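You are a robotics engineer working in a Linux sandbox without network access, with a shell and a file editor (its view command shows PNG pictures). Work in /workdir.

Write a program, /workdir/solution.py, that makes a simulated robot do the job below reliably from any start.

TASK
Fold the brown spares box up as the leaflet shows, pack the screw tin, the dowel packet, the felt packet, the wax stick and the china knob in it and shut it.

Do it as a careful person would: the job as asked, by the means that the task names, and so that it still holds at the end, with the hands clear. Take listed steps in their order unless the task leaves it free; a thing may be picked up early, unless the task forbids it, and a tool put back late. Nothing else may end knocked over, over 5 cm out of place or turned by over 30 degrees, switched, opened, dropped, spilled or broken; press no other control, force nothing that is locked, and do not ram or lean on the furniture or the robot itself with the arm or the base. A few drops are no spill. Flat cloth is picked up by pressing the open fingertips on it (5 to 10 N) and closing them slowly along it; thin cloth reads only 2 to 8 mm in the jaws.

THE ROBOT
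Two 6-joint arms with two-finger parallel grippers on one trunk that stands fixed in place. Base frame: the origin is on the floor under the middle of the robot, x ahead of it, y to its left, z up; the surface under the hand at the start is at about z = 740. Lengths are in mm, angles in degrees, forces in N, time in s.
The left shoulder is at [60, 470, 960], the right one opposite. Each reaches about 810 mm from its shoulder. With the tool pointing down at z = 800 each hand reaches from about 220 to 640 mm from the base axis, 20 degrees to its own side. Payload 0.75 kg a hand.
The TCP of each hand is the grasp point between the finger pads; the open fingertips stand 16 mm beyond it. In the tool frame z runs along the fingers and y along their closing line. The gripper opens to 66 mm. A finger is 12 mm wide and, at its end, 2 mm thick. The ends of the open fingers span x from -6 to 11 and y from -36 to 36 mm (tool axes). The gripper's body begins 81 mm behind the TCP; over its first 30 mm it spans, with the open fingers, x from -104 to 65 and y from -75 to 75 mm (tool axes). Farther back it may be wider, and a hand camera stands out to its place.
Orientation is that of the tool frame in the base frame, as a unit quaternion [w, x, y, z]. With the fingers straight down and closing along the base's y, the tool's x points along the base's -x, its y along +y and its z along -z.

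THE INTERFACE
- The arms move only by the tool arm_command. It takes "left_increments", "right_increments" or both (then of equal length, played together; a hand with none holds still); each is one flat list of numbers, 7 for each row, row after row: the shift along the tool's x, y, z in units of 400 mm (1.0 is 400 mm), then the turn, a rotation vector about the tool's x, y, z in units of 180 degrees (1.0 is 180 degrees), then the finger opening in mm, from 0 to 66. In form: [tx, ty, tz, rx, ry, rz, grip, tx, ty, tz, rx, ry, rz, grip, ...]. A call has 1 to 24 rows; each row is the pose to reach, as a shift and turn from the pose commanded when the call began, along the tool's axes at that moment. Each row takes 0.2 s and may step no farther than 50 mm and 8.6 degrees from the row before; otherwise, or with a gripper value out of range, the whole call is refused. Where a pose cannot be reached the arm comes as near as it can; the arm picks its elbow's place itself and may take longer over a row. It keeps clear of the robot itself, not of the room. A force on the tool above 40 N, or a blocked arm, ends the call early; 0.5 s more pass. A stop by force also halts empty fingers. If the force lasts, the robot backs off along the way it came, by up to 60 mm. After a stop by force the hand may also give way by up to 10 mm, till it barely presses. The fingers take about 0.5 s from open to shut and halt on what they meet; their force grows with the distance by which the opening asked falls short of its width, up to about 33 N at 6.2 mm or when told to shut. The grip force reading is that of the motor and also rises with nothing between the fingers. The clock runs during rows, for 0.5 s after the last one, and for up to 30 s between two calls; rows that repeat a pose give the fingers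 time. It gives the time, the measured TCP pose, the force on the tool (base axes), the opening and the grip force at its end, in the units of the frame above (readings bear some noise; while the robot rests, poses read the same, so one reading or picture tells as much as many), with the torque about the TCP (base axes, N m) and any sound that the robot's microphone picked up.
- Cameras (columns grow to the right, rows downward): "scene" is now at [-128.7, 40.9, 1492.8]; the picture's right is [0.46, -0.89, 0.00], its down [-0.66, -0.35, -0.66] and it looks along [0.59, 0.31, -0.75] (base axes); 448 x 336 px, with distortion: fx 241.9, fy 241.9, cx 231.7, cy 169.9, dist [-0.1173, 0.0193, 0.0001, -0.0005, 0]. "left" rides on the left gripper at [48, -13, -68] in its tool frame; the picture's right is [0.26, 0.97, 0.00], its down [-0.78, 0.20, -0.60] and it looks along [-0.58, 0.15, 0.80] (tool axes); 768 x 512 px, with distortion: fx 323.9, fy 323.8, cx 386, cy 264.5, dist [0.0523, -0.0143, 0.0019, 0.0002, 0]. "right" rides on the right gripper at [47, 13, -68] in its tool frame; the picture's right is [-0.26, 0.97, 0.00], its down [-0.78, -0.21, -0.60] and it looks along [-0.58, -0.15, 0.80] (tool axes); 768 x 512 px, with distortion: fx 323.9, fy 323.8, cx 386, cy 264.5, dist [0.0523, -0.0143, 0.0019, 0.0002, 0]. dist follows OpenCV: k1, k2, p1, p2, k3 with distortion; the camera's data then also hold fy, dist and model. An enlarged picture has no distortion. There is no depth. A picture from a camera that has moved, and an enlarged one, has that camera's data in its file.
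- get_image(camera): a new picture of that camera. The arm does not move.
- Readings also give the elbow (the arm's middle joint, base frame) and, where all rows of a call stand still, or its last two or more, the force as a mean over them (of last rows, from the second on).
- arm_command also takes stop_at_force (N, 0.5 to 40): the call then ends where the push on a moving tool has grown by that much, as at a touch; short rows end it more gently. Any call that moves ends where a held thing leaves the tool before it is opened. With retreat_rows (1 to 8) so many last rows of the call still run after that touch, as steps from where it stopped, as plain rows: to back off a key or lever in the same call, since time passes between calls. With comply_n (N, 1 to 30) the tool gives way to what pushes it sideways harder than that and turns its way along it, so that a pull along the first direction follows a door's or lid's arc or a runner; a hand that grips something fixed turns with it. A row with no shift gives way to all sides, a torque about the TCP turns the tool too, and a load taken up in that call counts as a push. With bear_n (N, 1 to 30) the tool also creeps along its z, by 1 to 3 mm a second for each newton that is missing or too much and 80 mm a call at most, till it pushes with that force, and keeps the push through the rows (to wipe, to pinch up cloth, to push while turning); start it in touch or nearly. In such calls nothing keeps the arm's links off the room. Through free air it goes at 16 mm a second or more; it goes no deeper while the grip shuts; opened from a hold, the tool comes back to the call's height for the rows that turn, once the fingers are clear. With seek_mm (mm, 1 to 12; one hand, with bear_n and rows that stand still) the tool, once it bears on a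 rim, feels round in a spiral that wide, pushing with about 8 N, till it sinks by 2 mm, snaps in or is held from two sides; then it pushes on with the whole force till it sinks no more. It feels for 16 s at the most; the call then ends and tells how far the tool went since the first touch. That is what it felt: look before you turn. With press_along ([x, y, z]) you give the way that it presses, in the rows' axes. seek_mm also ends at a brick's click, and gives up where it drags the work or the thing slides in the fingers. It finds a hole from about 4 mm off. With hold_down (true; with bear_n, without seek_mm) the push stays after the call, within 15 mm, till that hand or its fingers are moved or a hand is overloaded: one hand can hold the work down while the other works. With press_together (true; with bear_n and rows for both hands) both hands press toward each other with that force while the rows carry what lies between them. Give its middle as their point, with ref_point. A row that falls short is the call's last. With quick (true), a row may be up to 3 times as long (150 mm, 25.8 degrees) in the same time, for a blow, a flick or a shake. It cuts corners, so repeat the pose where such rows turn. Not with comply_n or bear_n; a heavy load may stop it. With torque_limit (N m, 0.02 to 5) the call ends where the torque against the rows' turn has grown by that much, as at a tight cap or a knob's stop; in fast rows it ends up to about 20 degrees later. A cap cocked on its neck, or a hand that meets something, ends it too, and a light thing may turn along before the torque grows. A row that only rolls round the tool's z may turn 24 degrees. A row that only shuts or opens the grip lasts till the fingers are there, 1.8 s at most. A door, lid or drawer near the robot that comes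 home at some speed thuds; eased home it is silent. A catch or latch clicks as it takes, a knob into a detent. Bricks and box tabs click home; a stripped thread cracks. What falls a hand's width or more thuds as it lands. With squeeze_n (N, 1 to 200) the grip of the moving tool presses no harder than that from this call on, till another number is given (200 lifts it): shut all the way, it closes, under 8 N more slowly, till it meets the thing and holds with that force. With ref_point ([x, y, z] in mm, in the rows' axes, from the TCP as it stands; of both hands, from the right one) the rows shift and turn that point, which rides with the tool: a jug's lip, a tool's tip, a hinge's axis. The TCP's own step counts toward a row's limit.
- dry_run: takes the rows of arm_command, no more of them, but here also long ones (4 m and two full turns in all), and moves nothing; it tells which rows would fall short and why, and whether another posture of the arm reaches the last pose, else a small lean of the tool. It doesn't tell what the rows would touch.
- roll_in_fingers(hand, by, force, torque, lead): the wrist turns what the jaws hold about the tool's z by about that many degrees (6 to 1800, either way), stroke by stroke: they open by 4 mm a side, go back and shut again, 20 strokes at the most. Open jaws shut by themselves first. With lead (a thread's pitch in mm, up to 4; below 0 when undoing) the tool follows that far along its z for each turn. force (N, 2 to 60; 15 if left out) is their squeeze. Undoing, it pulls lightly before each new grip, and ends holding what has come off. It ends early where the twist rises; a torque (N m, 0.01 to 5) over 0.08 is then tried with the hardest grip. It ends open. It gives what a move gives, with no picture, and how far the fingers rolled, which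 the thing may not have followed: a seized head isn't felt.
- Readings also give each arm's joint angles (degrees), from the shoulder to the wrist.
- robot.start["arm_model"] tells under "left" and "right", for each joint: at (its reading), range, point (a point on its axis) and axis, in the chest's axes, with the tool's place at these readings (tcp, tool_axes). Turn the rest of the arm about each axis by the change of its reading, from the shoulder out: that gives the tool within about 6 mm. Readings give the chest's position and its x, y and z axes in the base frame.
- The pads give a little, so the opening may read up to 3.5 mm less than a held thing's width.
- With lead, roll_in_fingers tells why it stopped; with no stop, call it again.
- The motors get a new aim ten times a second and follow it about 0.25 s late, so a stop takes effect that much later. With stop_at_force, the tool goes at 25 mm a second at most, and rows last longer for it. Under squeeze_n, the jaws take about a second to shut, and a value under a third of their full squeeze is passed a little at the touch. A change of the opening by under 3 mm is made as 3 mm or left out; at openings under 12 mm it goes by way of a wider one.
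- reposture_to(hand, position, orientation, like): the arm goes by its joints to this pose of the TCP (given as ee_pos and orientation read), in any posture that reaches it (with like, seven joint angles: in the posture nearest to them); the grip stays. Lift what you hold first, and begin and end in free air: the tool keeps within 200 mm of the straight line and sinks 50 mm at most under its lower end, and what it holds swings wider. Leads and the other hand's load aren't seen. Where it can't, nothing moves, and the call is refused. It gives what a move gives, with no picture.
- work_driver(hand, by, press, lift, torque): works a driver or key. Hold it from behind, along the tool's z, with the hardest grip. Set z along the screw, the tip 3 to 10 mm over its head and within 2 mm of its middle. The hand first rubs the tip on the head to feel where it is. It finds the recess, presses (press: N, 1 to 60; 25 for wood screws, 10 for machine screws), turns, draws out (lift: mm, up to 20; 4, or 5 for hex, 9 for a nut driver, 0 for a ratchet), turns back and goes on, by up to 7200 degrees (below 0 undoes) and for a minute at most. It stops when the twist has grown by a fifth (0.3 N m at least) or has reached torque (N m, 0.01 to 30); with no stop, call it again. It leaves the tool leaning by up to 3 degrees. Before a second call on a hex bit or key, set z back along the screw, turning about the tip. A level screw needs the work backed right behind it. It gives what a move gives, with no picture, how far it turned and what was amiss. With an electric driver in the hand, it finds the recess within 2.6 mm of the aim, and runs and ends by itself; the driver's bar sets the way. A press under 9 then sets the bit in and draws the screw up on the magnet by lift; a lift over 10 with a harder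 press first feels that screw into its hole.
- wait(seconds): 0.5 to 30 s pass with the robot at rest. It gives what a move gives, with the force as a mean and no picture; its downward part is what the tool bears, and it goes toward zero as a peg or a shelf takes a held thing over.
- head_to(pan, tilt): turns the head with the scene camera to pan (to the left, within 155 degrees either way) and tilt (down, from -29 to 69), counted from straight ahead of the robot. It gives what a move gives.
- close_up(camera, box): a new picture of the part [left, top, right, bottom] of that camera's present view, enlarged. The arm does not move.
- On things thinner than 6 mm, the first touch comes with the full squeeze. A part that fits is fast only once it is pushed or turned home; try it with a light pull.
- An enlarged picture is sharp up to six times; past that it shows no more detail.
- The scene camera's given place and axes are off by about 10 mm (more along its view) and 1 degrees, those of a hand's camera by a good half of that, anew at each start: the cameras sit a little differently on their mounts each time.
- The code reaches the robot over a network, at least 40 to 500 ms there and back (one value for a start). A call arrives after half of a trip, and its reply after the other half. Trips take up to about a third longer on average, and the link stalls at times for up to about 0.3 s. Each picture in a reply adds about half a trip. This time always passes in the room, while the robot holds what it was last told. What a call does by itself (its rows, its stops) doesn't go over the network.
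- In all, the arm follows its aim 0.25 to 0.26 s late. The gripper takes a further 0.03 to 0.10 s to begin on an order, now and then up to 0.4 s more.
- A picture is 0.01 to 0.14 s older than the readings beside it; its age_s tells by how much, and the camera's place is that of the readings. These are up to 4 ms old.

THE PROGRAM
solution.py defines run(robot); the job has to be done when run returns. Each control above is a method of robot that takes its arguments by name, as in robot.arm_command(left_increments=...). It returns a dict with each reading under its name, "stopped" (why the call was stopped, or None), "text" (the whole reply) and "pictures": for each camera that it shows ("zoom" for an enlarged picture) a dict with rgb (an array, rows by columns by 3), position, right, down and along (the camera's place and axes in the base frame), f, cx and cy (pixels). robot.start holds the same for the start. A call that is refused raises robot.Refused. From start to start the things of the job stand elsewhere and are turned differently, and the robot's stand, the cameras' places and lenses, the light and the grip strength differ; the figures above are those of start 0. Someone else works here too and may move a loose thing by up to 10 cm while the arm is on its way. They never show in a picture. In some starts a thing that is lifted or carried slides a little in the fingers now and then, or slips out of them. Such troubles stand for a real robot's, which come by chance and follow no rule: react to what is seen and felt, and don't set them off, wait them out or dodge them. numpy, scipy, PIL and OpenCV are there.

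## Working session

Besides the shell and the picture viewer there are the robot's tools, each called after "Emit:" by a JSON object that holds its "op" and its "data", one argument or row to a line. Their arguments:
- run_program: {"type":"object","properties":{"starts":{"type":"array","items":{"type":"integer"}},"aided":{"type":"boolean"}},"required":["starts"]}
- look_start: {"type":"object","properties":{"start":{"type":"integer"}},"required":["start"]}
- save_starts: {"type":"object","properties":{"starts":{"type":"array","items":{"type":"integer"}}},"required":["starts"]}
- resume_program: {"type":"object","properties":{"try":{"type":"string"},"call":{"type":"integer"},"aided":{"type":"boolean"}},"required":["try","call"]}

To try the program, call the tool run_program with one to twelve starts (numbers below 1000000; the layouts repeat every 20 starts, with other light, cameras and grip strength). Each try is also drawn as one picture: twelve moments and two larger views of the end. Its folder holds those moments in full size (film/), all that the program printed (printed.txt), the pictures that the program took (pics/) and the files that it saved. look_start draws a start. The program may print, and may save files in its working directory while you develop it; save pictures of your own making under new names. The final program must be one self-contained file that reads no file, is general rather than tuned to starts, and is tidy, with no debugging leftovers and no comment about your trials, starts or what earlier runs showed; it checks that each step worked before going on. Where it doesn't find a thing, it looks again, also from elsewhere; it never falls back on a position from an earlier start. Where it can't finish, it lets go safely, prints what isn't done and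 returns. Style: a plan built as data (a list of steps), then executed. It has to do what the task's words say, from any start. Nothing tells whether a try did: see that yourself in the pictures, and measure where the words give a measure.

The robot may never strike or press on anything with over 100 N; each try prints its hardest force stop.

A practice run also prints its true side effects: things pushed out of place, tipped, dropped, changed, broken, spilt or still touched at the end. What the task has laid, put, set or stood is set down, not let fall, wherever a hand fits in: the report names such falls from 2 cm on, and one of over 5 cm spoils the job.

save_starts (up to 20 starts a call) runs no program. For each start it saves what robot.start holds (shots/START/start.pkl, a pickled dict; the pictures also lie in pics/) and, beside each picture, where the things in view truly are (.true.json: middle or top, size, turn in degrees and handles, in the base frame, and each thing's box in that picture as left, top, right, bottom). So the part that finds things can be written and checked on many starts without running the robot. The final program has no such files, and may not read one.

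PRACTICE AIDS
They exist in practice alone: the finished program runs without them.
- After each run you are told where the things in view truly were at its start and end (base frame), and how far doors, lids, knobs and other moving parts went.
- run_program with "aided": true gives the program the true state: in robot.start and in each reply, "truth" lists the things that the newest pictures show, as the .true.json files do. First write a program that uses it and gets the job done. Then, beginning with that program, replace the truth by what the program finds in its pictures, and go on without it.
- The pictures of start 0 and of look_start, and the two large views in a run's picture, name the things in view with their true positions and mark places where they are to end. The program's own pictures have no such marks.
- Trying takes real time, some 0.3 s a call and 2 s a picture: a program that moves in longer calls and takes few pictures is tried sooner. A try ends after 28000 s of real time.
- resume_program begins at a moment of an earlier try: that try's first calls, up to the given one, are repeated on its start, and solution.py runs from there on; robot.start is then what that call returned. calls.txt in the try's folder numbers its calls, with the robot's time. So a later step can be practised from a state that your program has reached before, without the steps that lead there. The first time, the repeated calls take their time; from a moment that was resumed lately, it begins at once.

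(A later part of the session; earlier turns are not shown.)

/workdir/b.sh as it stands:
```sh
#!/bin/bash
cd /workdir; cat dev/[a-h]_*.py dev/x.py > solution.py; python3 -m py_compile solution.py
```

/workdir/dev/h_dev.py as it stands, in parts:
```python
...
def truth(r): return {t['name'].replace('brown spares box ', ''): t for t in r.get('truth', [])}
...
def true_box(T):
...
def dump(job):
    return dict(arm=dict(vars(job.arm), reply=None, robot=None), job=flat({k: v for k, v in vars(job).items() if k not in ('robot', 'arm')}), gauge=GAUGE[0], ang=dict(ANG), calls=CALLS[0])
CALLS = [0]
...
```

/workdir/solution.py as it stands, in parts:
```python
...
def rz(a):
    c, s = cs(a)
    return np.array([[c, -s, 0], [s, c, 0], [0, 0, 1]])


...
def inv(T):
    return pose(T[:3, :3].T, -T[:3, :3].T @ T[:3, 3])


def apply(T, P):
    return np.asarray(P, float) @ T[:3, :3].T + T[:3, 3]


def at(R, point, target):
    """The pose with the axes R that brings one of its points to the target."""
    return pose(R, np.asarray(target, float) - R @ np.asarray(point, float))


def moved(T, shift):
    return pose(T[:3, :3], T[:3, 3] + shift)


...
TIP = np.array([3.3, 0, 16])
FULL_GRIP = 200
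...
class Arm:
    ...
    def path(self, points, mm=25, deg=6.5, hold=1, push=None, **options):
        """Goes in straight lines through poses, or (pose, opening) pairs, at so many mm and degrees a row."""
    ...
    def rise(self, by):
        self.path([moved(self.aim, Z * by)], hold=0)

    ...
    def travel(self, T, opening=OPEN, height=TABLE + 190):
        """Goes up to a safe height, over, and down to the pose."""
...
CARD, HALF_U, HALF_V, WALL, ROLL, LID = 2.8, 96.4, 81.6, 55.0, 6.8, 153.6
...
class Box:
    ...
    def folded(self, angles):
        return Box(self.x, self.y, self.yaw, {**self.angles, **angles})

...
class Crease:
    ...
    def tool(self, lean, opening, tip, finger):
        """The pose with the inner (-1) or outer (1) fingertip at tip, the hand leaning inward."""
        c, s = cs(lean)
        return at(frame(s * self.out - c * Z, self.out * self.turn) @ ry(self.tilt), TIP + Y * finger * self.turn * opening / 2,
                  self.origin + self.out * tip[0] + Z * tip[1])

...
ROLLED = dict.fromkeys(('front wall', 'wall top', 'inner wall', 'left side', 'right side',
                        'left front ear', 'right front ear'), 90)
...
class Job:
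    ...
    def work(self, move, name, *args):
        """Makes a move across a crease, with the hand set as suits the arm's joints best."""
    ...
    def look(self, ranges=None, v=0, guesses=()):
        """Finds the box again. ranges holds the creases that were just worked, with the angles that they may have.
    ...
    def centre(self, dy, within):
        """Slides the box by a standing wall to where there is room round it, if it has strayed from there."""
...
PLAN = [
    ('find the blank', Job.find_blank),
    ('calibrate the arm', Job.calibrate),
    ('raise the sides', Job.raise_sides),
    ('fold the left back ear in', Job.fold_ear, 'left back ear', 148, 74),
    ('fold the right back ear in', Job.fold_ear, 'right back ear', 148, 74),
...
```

View /workdir/runs/122_start300/film.png

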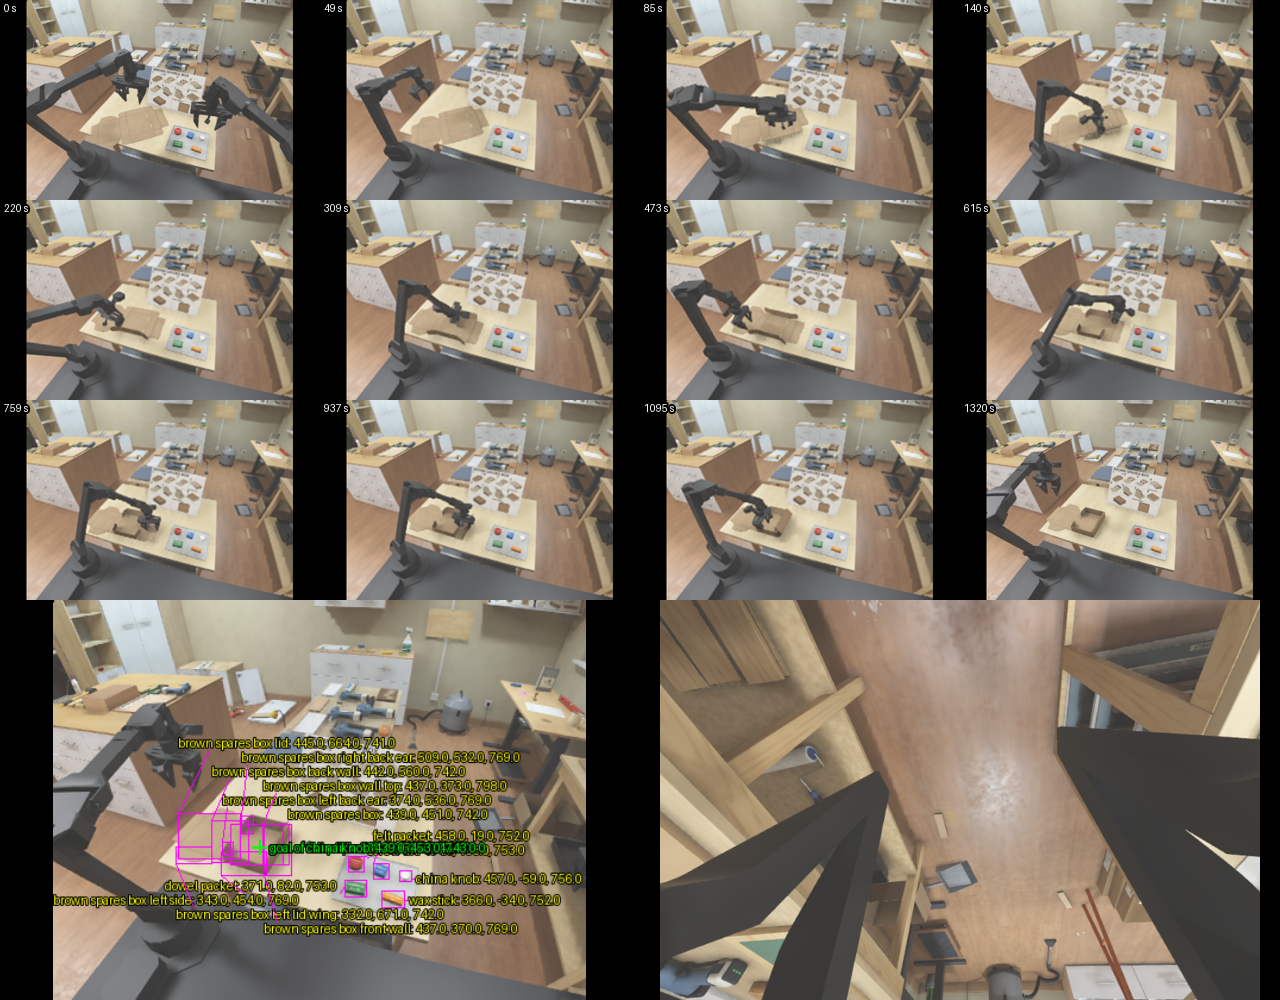

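View /workdir/runs/122_start319/film.png

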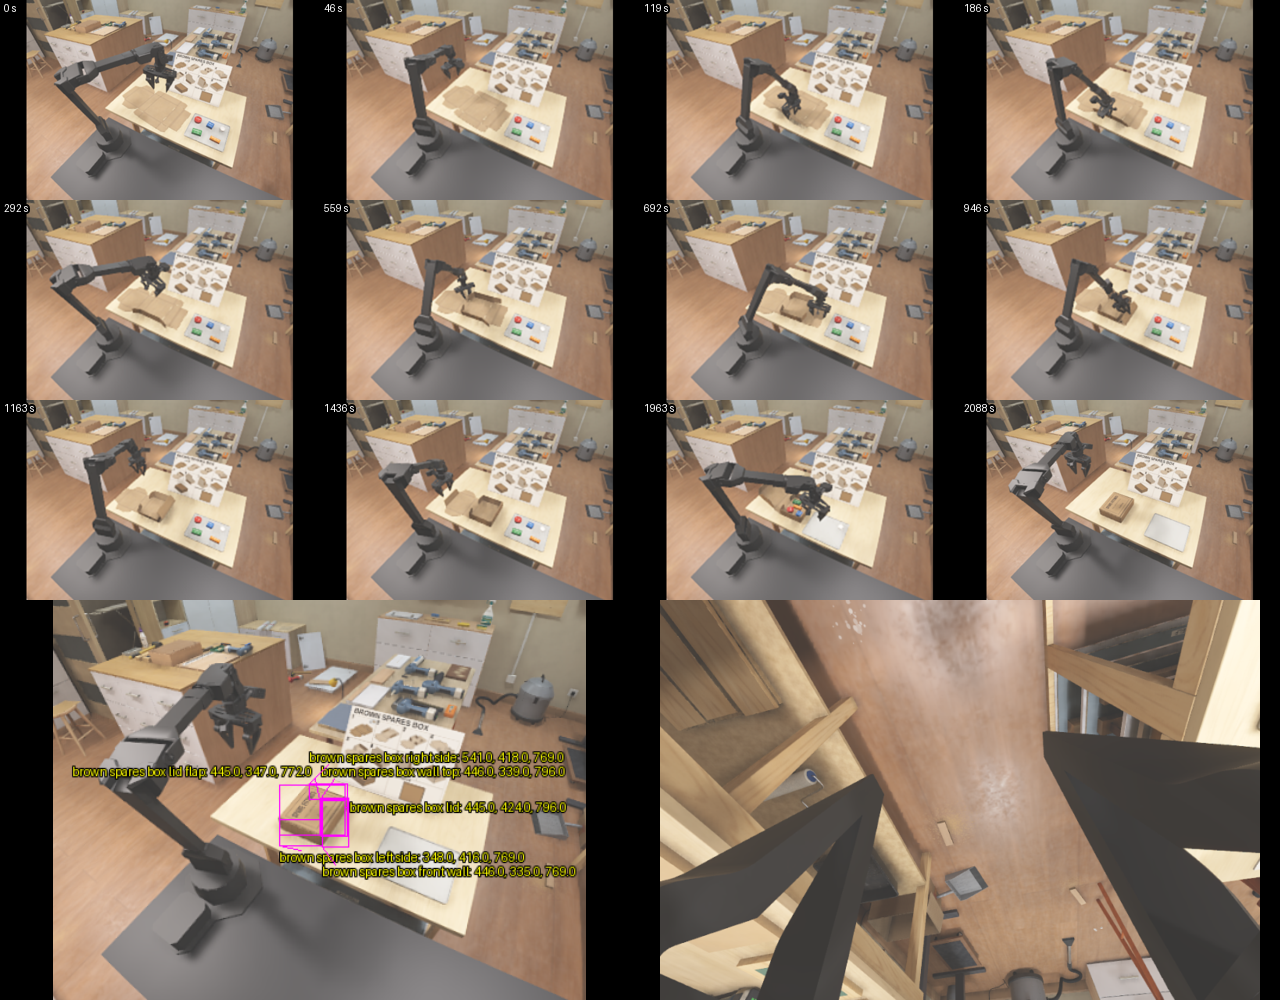

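```bash
cd /workdir; cat mont.py; python3 mont.py /tmp/m300.png 2 760 runs/122_start300/pics/938_left.png runs/122_start300/pics/941_left.png runs/122_start300/pics/944_left.png runs/122_start300/pics/947_left.png
F=""; for s in 303 304 307 309 311 313 314 316 317 318 319; do f=$(ls runs/122_start$s/pics/*_left.png | sort -t/ -k4 -n | tail -6 | head -1); F="$F $f"; done; echo $F; python3 mont.py /tmp/packed.png 4 480 $F; cat dev/h_dev.py
```

```text
import sys
from PIL import Image, ImageDraw
# usage: mont.py out cols width files...
out,cols,w=sys.argv[1],int(sys.argv[2]),int(sys.argv[3]); fs=sys.argv[4:]
ims=[Image.open(f).convert('RGB') for f in fs]
h=max(int(w*i.size[1]/i.size[0]) for i in ims); rows=(len(ims)+cols-1)//cols
W=Image.new('RGB',(w*cols,h*rows))
for k,(im,f) in enumerate(zip(ims,fs)):
    im=im.resize((w,int(w*im.size[1]/im.size[0])),Image.LANCZOS); ImageDraw.Draw(im).text((3,3),f.split('/')[-1],fill=(255,0,0))
    W.paste(im,((k%cols)*w,(k//cols)*h))
W.save(out)
runs/122_start303/pics/1387_left.png runs/122_start304/pics/1450_left.png runs/122_start307/pics/1440_left.png runs/122_start309/pics/1698_left.png runs/122_start311/pics/1660_left.png runs/122_start313/pics/1572_left.png runs/122_start314/pics/1438_left.png runs/122_start316/pics/1442_left.png runs/122_start317/pics/1515_left.png runs/122_start318/pics/1467_left.png runs/122_start319/pics/1399_left.png
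import pickle
np.set_printoptions(precision=1, suppress=True, linewidth=200)
def truth(r): return {t['name'].replace('brown spares box ', ''): t for t in r.get('truth', [])}
ANG = dict.fromkeys(HINGES, 0.0); GAUGE = [np.eye(4)]; LOG = []; SHOWN = {}; VERBOSE = []; MAXLOOK = 0
SHORT = {n: ''.join(w[0] for w in n.split()) + ('d' if n == 'lid' else '') for n in NAMES}
def true_box(T):
    for n, t in T.items():
        if n in ANG and 'now' in t: ANG[n] = t['now']
    PP = Box(0, 0, 0, ANG).panels(); A = []; W = []
    if 'brown spares box' in T: A.append((0, 0, 0)); W.append(T['brown spares box']['centre'])
    for n, t in T.items():
        if n in ANG and 'pivot' in t:
            par, a, way, poly = PANELS[n]
            if all(p in T for p in lineage(par)[:-1]) and 'ear' not in n and 'wing' not in n:
                A.append(apply(PP[n], (a[0], 0, 0) if way[0] else (0, a[1], 0))); W.append(t['pivot'])
    if not A: return None
    A, W = np.array(A, float)[:, :2], np.array(W, float)[:, :2]; a, w = A - A.mean(0), W - W.mean(0)
    yaw = bearing([(a * w).sum(), (a[:, 0] * w[:, 1] - a[:, 1] * w[:, 0]).sum()]) if len(A) > 1 else T.get('brown spares box', {}).get('yaw', 0)
    B = pose(rz(yaw), (*(W.mean(0) - rz(yaw)[:2, :2] @ A.mean(0)), 741.4))
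    for hidden, child in (('front wall', 'wall top'), ('back wall', 'lid')):
        if hidden not in T and child in T:
            q = apply(inv(B), T[child]['pivot']); ANG[hidden] = bearing([abs(q[1]) - 81.6, q[2]])
    B = GAUGE[0] @ B
    return Box(B[0, 3], B[1, 3], yaw_of(B), ANG)
def changes(b):
    out = ' '.join('%s=%.0f' % (SHORT[n], a) for n, a in b.angles.items() if abs(a - SHOWN.get(n, 0)) > 2.5)
    SHOWN.update({n: a for n, a in b.angles.items() if abs(a - SHOWN.get(n, 0)) > 2.5}); return out
def stance(c, best):
    if c.tilt or best < 15: print('[t%d m%.0f]' % (c.tilt, best + 1.5 * abs(c.tilt)), end='')
def note(arm, tag):
    if arm.robot is None: return
    b = true_box(truth(arm.reply)) if 'truth' in arm.reply else None
    if tag.startswith('.') and not any(tag.startswith(v) for v in VERBOSE): return
    heard = 'click ' if 'click' in arm.reply['text'] else ''
    if any(tag.startswith(v) for v in VERBOSE): print(tag, 'w%.0f' % arm.width, 'F%.0f' % np.linalg.norm(arm.force), b and 'y%.0f' % b.y, heard, end='')
    else: print(tag, heard, end='')
    if b and VERBOSE and (any(tag.startswith(v) for v in VERBOSE) or tag[:4] in ('sq15', 'sq16', 'sq11', 'pinc')): print('(%s)' % changes(b), end=' ')
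def flat(o):
    if isinstance(o, Box): return ('Box', o.x, o.y, o.yaw, o.angles)
    if isinstance(o, Part): return ('Part', o.name, o.x, o.y, o.yaw)
    if isinstance(o, dict): return {k: flat(v) for k, v in o.items()}
    return o.copy() if isinstance(o, (set, list)) else o
def unflat(o):
    if isinstance(o, tuple) and o[0] in ('Box', 'Part'): return globals()[o[0]](*o[1:])
    if isinstance(o, dict): return {k: unflat(v) for k, v in o.items()}
    return o
def dump(job):
    return dict(arm=dict(vars(job.arm), reply=None, robot=None), job=flat({k: v for k, v in vars(job).items() if k not in ('robot', 'arm')}), gauge=GAUGE[0], ang=dict(ANG), calls=CALLS[0])
CALLS = [0]
class Done(Exception): pass
class Counted:
    def __init__(s, robot): s.r = robot; s.start = robot.start; s.Refused = robot.Refused
    def __getattr__(s, n):
        def call(**kw): CALLS[0] += 1; return getattr(s.r, n)(**kw)
        return call
_heed = Arm.heed
def heed(self, reply):
    import traceback
    if reply['stopped'] and 'held thing' in reply['stopped']: print('~%s' % [f.name[:7] + str(f.lineno) for f in traceback.extract_stack()[:-1] if f.name not in ('path', 'send', 'bear', 'close', 'rise')][-1], end=' ')
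    elif reply['stopped']:
        print('STOP', [(f.name, f.lineno) for f in traceback.extract_stack()[-6:-2] if f.name not in ('path', 'send', 'attempt')], 'extra%.0f' % self.extra_press, self.force, np.array(reply['left_ft_force']), end=' ')
    return _heed(self, reply)
Arm.heed = heed
_picture = Job.picture
def picture(self):
    v = _picture(self); arm = self.arm; v.call = CALLS[0]; v.truth = {}
    if 'truth' in self.robot.start: arm.wait(.5); v.truth = truth(arm.reply)
    LOG.append(dict(kind='view', call=v.call, hand=arm.name, q=v.q, width=v.width, lens=v.lens, truth=v.truth, offset=arm.offset, shift=arm.shift, mount=arm.mount)); return v
Job.picture = picture
EST = dict.fromkeys(HINGES, 0.0)
LOOKS = [0]
def seen(job, views, box, found, ranges):
    LOOKS[0] += 1
    if MAXLOOK and LOOKS[0] > MAXLOOK: raise Trouble('stop')
    T = {}
    for w in views: T.update(w.truth)
    b = true_box(T) if T else None
    LOG.append(dict(kind='look', calls=[w.call for w in views], prior=vars(job.box), true=vars(b or box), est=vars(box), ranges=ranges, loose=set(job.loose), seen=list(T), state=dump(job)))
    out = ' '.join('%s=%.0f' % (SHORT[n], a) for n, a in box.angles.items() if abs(a - EST[n]) > 3.5 or n in ranges); EST.update({n: a for n, a in box.angles.items() if abs(a - EST[n]) > 3.5 or n in ranges})
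    if math.dist((box.x, box.y), (job.box.x, job.box.y)) > 8 or abs(box.yaw - job.box.yaw) > 3: out += ' B%+.0f%+.0f%+.0f' % (box.x - job.box.x, box.y - job.box.y, box.yaw - job.box.yaw)
    if found < .7: out += ' q%.2f' % found
    if b:
        bad = ' '.join('%s:%.0f/%.0f' % (SHORT[n], box[n], b[n]) for n in HINGES if n in T and abs(box[n] - b[n]) > (4 if n in ranges else 9) and not ('front ear' in n and n not in ranges))
        if math.dist((box.x, box.y), (b.x, b.y)) > 3: bad += ' xy%.0f,%.0f' % (box.x - b.x, box.y - b.y)
        if bad: out += ' ERR ' + bad
    print('>' + out, end='| ')
def seen_part(job, views, part, sure):
    T = {}
    for w in views: T.update(w.truth)
    t = T.get(part.name if part.name != 'tray' else 'flat grey tray'); e = t and math.dist(apply(GAUGE[0], t['centre'])[:2], (part.x, part.y))
    LOG.append(dict(kind='part', calls=[w.call for w in views], est=flat(part), sure=sure, true=t))
    print('%s%.1f%s' % (part.name[:2], sure, ' ERR%.0f' % e if t and e > 5 else ''), end=' ')
def run(robot):
    job = Job(Counted(robot)); start = 0
    if RESUME:
        s = [e for e in pickle.load(open('/workdir/runs/%s/log.pkl' % RESUME[0], 'rb')) if e['kind'] == 'step' and e['i'] == RESUME[1]][0]; start = s['i']; CALLS[0] = s['calls']
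        if 'arms' in s:
            s['arm'] = s['arms'][0]; mk = lambda d: ('Box', d['x'], d['y'], d['yaw'], d['angles']); s['job'] = dict(box=mk(s['box']), first=mk(s['first']), edge=s['edge'], loose={'left back ear', 'right back ear', 'back wall', 'lid', 'lid flap', 'left lid wing', 'right lid wing'})
        vars(job.arm).update(s['arm'], robot=job.robot, reply=robot.start); vars(job).update(unflat(s['job']))
        GAUGE[0] = s['gauge']; ANG.update(s['ang'])
        if len(RESUME) > 2:
            k = [e for e in pickle.load(open('/workdir/runs/%s/log.pkl' % RESUME[0], 'rb')) if e['kind'] == 'look'][RESUME[2]]; d = k['est']
            if 'state' in k: vars(job).update(unflat(k['state']['job']))
            job.box = Box(d['x'], d['y'], d['yaw'], d['angles']); job.loose = k['loose']; ANG.update(k['true']['angles']); CALLS[0] = k['calls'][-1] + 1
            job.arm.take(robot.start); job.arm.aim_q = job.arm.q; job.arm.grip = OPEN; job.arm.swing(job.arm.aim)
        SHOWN.update(ANG); EST.update(job.box.angles)
    try:
        for i, (what, step, *args) in list(enumerate(PLAN))[start:STOP]:
            LOG.append(dict(kind='step', i=i, **dump(job))); print('\n%d@%d' % (i, CALLS[0]), end=' ')
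            try: ok = step(job, *args)
            except (Trouble, robot.Refused, Done) as e: ok = False; print('RAISED', e)
            if what == 'calibrate the arm' and 'truth' in robot.start:
                T = {}
                for e in LOG: T.update(e.get('truth', {}))
                b = true_box(T); GAUGE[0] = job.box.pose @ inv(b.pose)
            if not ok: print('FAILED', what); break
        else: LOG.append(dict(kind='step', i=i + 1, **dump(job))); print('\n%d@%d' % (i + 1, CALLS[0]))
    finally: pickle.dump(LOG, open('log.pkl', 'wb'))
```

View /tmp/m300.png

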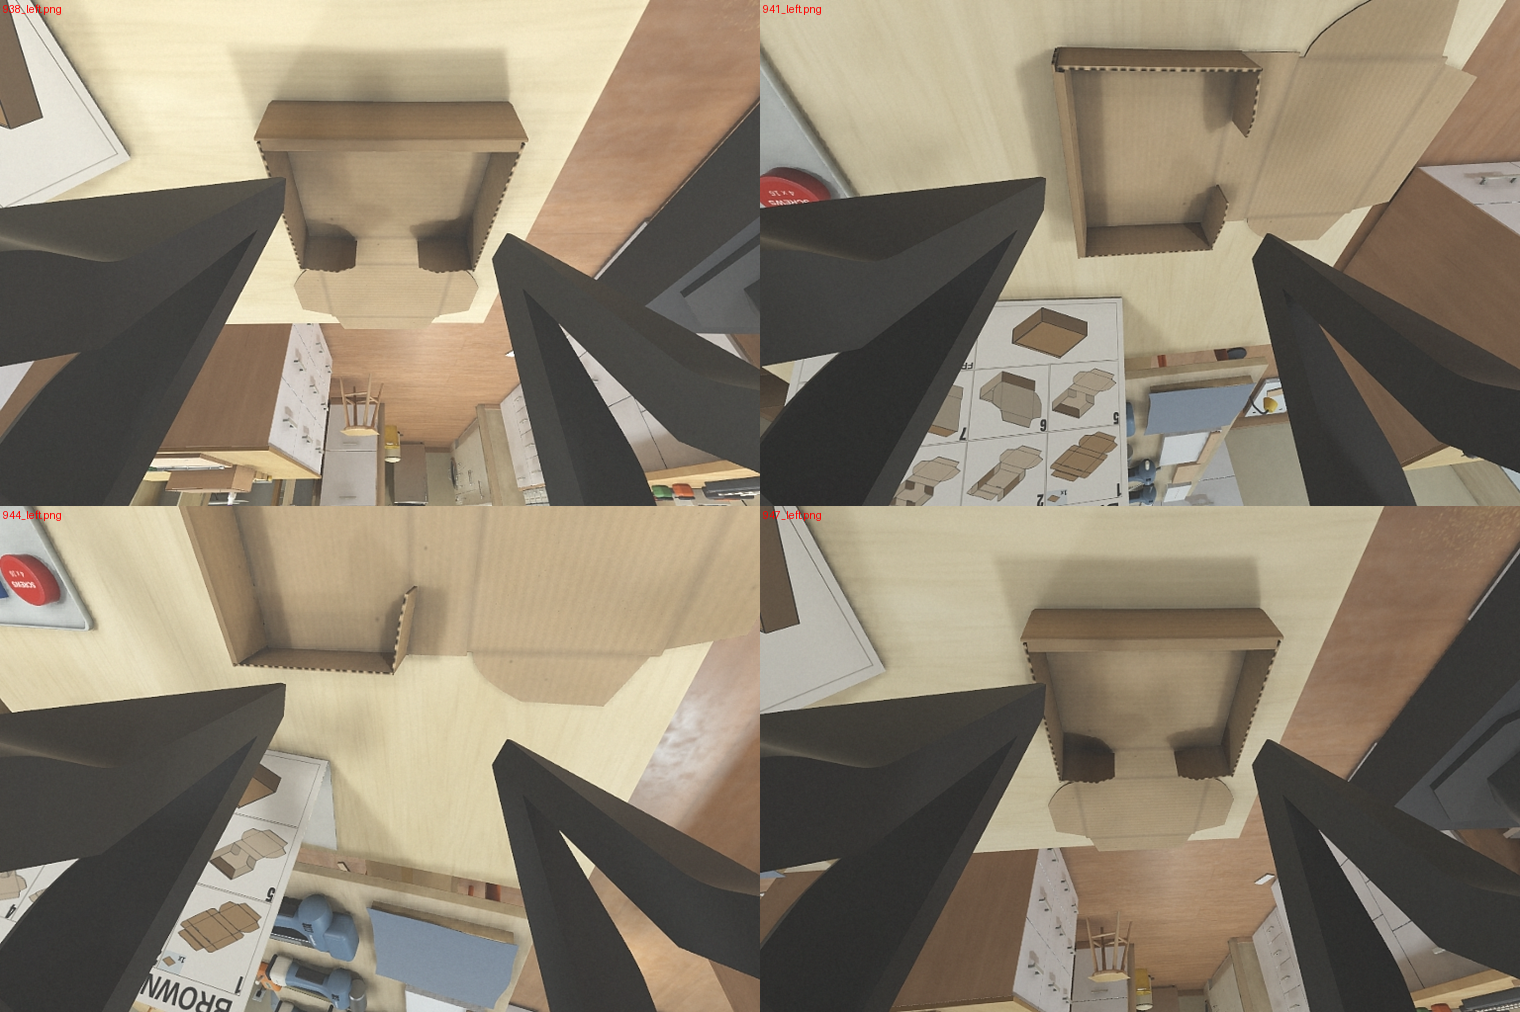

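View /tmp/packed.png

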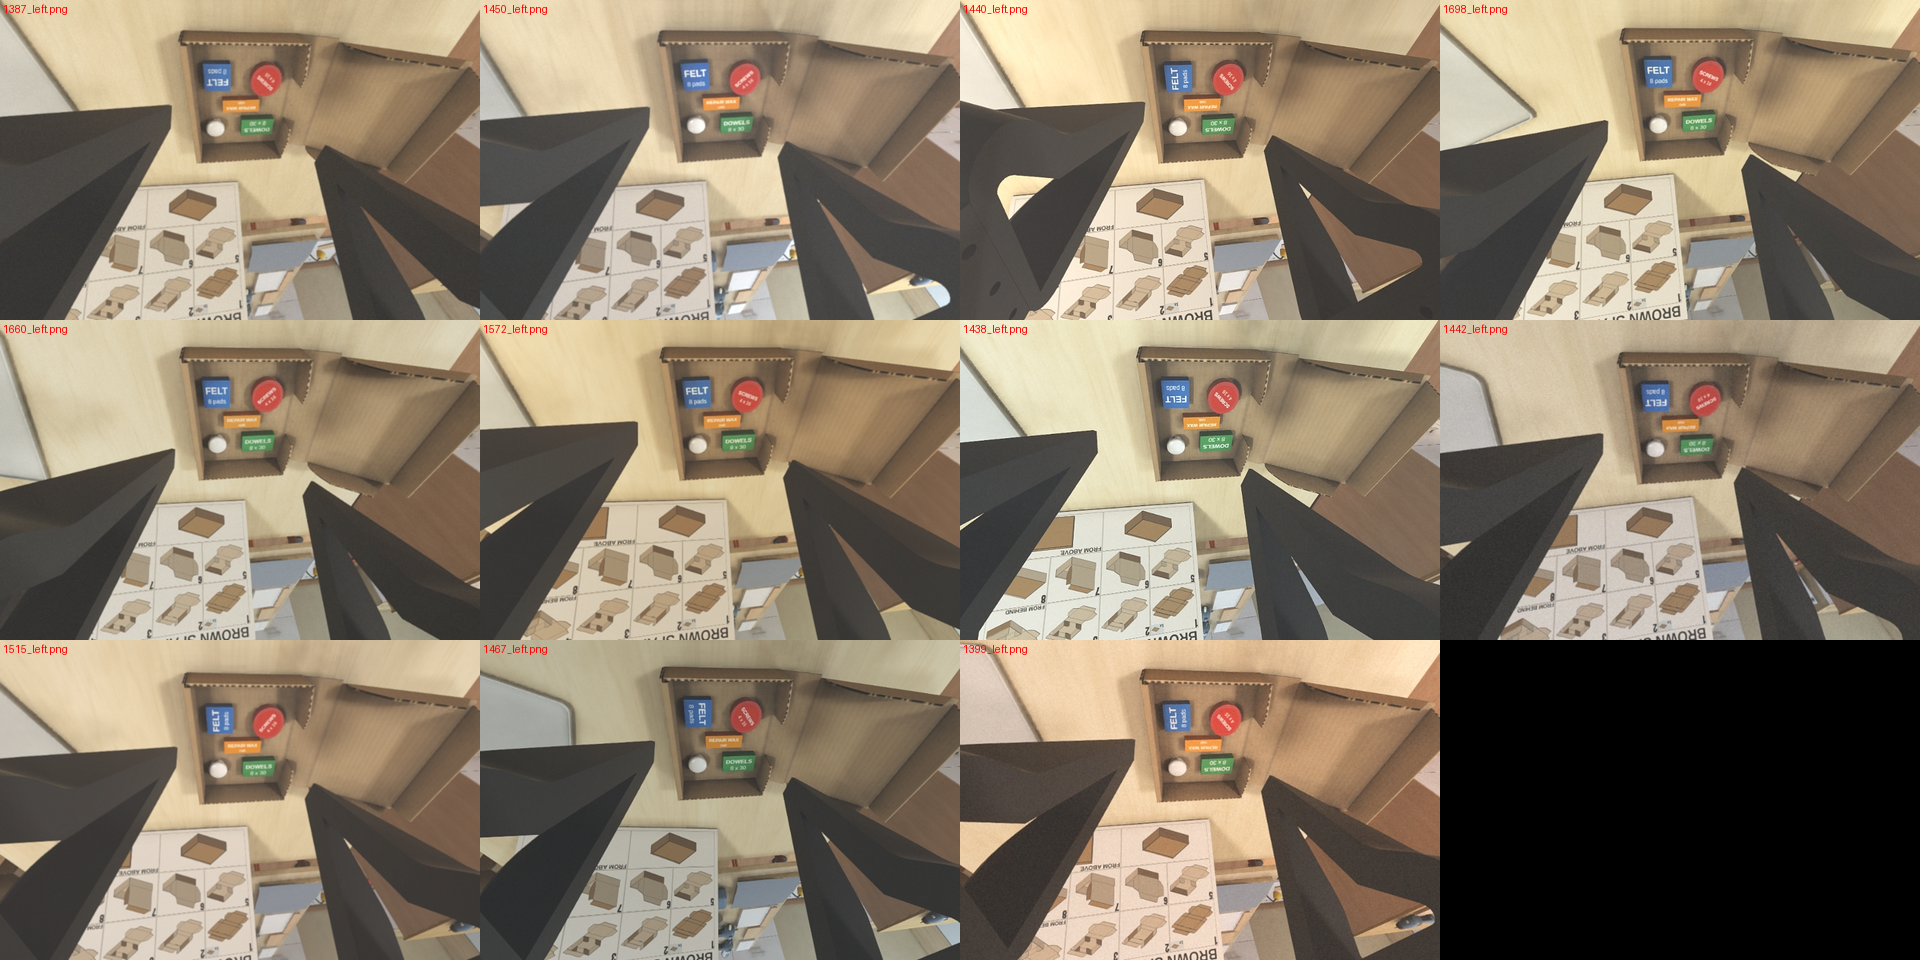

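```bash
cd /workdir; grep -n "def pinch_tabs" -A 42 dev/f_fold.py; grep -n "def roll_front" -A 26 dev/g_job.py
```

```text
224:def pinch_tabs(arm, c):
225-    """Pinches the two front walls together at their feet, so that the tabs click into their slots on letting go.
226-
227-    The tabs dig into the base on their way. Rocking the hand lifts the inner wall and walks them on.
228-    """
229-    arm.path([(c.tool(0, 34, (2, z), 1), 34) for z in (12, 4)], mm=5, hold=0, squeeze_n=FULL_GRIP)
230-    note(arm, '.pin')
231-    arm.path([(c.tool(0, 26, (2, 4), 1), 24), (c.tool(0, 18, (2, 4), 1), 0)], mm=5, hold=5)
232-    for _ in range(12):
233-        note(arm, '.pin')
234-        if arm.width < 10:
235-            break
236-        arm.path([c.tool(lean, arm.width, (2, 4), 1) for lean in (-10, 4, 0)], deg=3, hold=3)
237-    note(arm, 'pinch%d' % _)
238-    arm.path([(arm.aim, 40)], hold=2)
239-    note(arm, 'open')
240-    arm.rise(90)
241-
242-
243-def pinch_again(arm, c):
244-    """Comes down over a front wall whose inner wall is turned down already, and pinches the two."""
245-    clear = WALL * cs(c.box['front wall'])[0] + 12
246-    arm.travel(c.tool(0, OPEN, (clear, 85), 1))
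247-    arm.path([c.tool(0, OPEN, (clear, 12), 1)], mm=10, hold=0)
248-    pinch_tabs(arm, c)
249-
250-
251-def press_roll(arm, c):
252-    """Presses on top of the double wall, so that its tabs drop all the way into their slots."""
253-    spot = np.array([-ROLL + 1.5, WALL + CARD])
254-    arm.travel(c.tool(0, 0, spot + [0, 25], 1), 0)
255-    arm.path([c.tool(0, 0, spot + [0, 2], 1)], mm=6, hold=0, squeeze_n=FULL_GRIP)
256-    arm.path([c.tool(0, 0, spot - [0, 1], 1)], mm=2, push=-Z * 14, hold=4)
257-    note(arm, 'press')
258-    arm.rise(40)
259-
260-
261-def take_wall(arm, c, height=25):
262-    """Pinches a standing wall, leaving it at its slant. Gives the hand's pose in the box's frame."""
263-    slant = np.clip(c.box[c.name], 70, 90)
264-    middle = (-ROLL / 2 if c.name == 'front wall' else 0) + height * cs(slant)[0]
265-    over = middle + 15 * cs(c.box[c.name])[0]
266-    arm.travel(c.tool(0, 0, (over, 75), 1), 40)
211:    def roll_front(self):
212-        """Rolls the front wall over. It is fast when it stays upright and its tabs have clicked."""
213-        clicks = self.arm.clicks
214-        for _ in range(4):
215-            self.centre(20, 45)
216-            turned_down = self.box['front wall'] + self.box['wall top'] + self.box['inner wall'] > 205
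217-            self.work(pinch_again if turned_down else roll_over, 'front wall')
218-            self.loose = {'left back ear', 'right back ear'}
219-            if self.arm.clicks == clicks:
220-                self.look({'front wall': (40, 92), 'inner wall': (0, 120), 'left side': (70, 92), 'right side': (70, 92)},
221-                          guesses=(HALF_ROLLED, ROLLED))
222-            else:
223-                self.box = self.box.folded(ROLLED)
224-                self.look()
225-            if self.box['front wall'] > 82:
226-                self.box = self.box.folded(ROLLED)
227-                self.work(press_roll, 'front wall')
228-            if self.arm.clicks > clicks:
229-                return True
230-        return False
231-
232-    def crease_back(self):
233-        """Creases the back wall till the lid stands off the table, and seats the front wall again after the strain."""
234-        for _ in range(4):
235-            self.centre(20, 14)
236-            self.work(tip_up, 'front wall')
237-            self.look({'back wall': (0, 70), 'lid': (-3, 24)})
```

```bash
cd /workdir; cat > dev/x.py <<'E'
RESUME=None; STOP=12; VERBOSE=['pinch','open','press']; MAXLOOK=0
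def tell(arm,c,tag):
    if arm.robot is None: return
    T=truth(arm.reply); b=true_box(T); p=apply(arm.now,TIP); q=apply(inv(b.pose),p)
    print('\n',tag,'tip s%.1f z%.1f'%(-q[1]-HALF_V,q[2]),'F',arm.force,'fw%.0f wt%.0f iw%.0f'%(b['front wall'],b['wall top'],b['inner wall']),'click' if 'click' in arm.reply['text'] else '',end=' ')
def old_press(arm,c):
    spot = np.array([-ROLL + 1.5, WALL + CARD])
    arm.travel(c.tool(0, 0, spot + [0, 25], 1), 0)
    arm.path([c.tool(0, 0, spot + [0, 2], 1)], mm=6, hold=0, squeeze_n=FULL_GRIP); tell(arm,c,'old0')
    arm.path([c.tool(0, 0, spot - [0, 1], 1)], mm=2, push=-Z * 14, hold=4); tell(arm,c,'old1')
    arm.rise(40); tell(arm,c,'old2')
def new_press(arm,c):
    T = c.tool(0, 0, (-6, WALL + CARD), 1) @ at(rz(90), TIP, TIP)
    arm.travel(moved(T, Z * 25), 0)
    arm.path([moved(T, Z * 3)], mm=6, hold=0, squeeze_n=FULL_GRIP); tell(arm,c,'new0')
    arm.path([moved(T, -Z)], mm=2, push=-Z * 14, hold=4); tell(arm,c,'new1')
    arm.rise(40); tell(arm,c,'new2')
def roll_front(self):
    clicks=self.arm.clicks
    self.centre(20,45)
    self.work(roll_over,'front wall')
    self.loose = {'left back ear', 'right back ear'}
    self.box = self.box.folded(ROLLED); self.look()
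    LOG.append(dict(kind='step', i=111, **dump(self))); print('\n111@%d'%CALLS[0])
    self.work(old_press,'front wall'); self.work(new_press,'front wall')
    return self.arm.clicks>clicks
PLAN[11]=('roll',roll_front)
E
./b.sh; grep -n "def stance" -A2 dev/h_dev.py | head -3; python3 - <<'E'
import solution as s
print([ (i,p[0]) for i,p in enumerate(s.PLAN)][9:13])
E
```

```text
28:def stance(c, best):
29-    if c.tilt or best < 15: print('[t%d m%.0f]' % (c.tilt, best + 1.5 * abs(c.tilt)), end='')
30-def note(arm, tag):
[(9, 'square the left side'), (10, 'square the right side'), (11, 'roll'), (12, 'crease the flap')]
```

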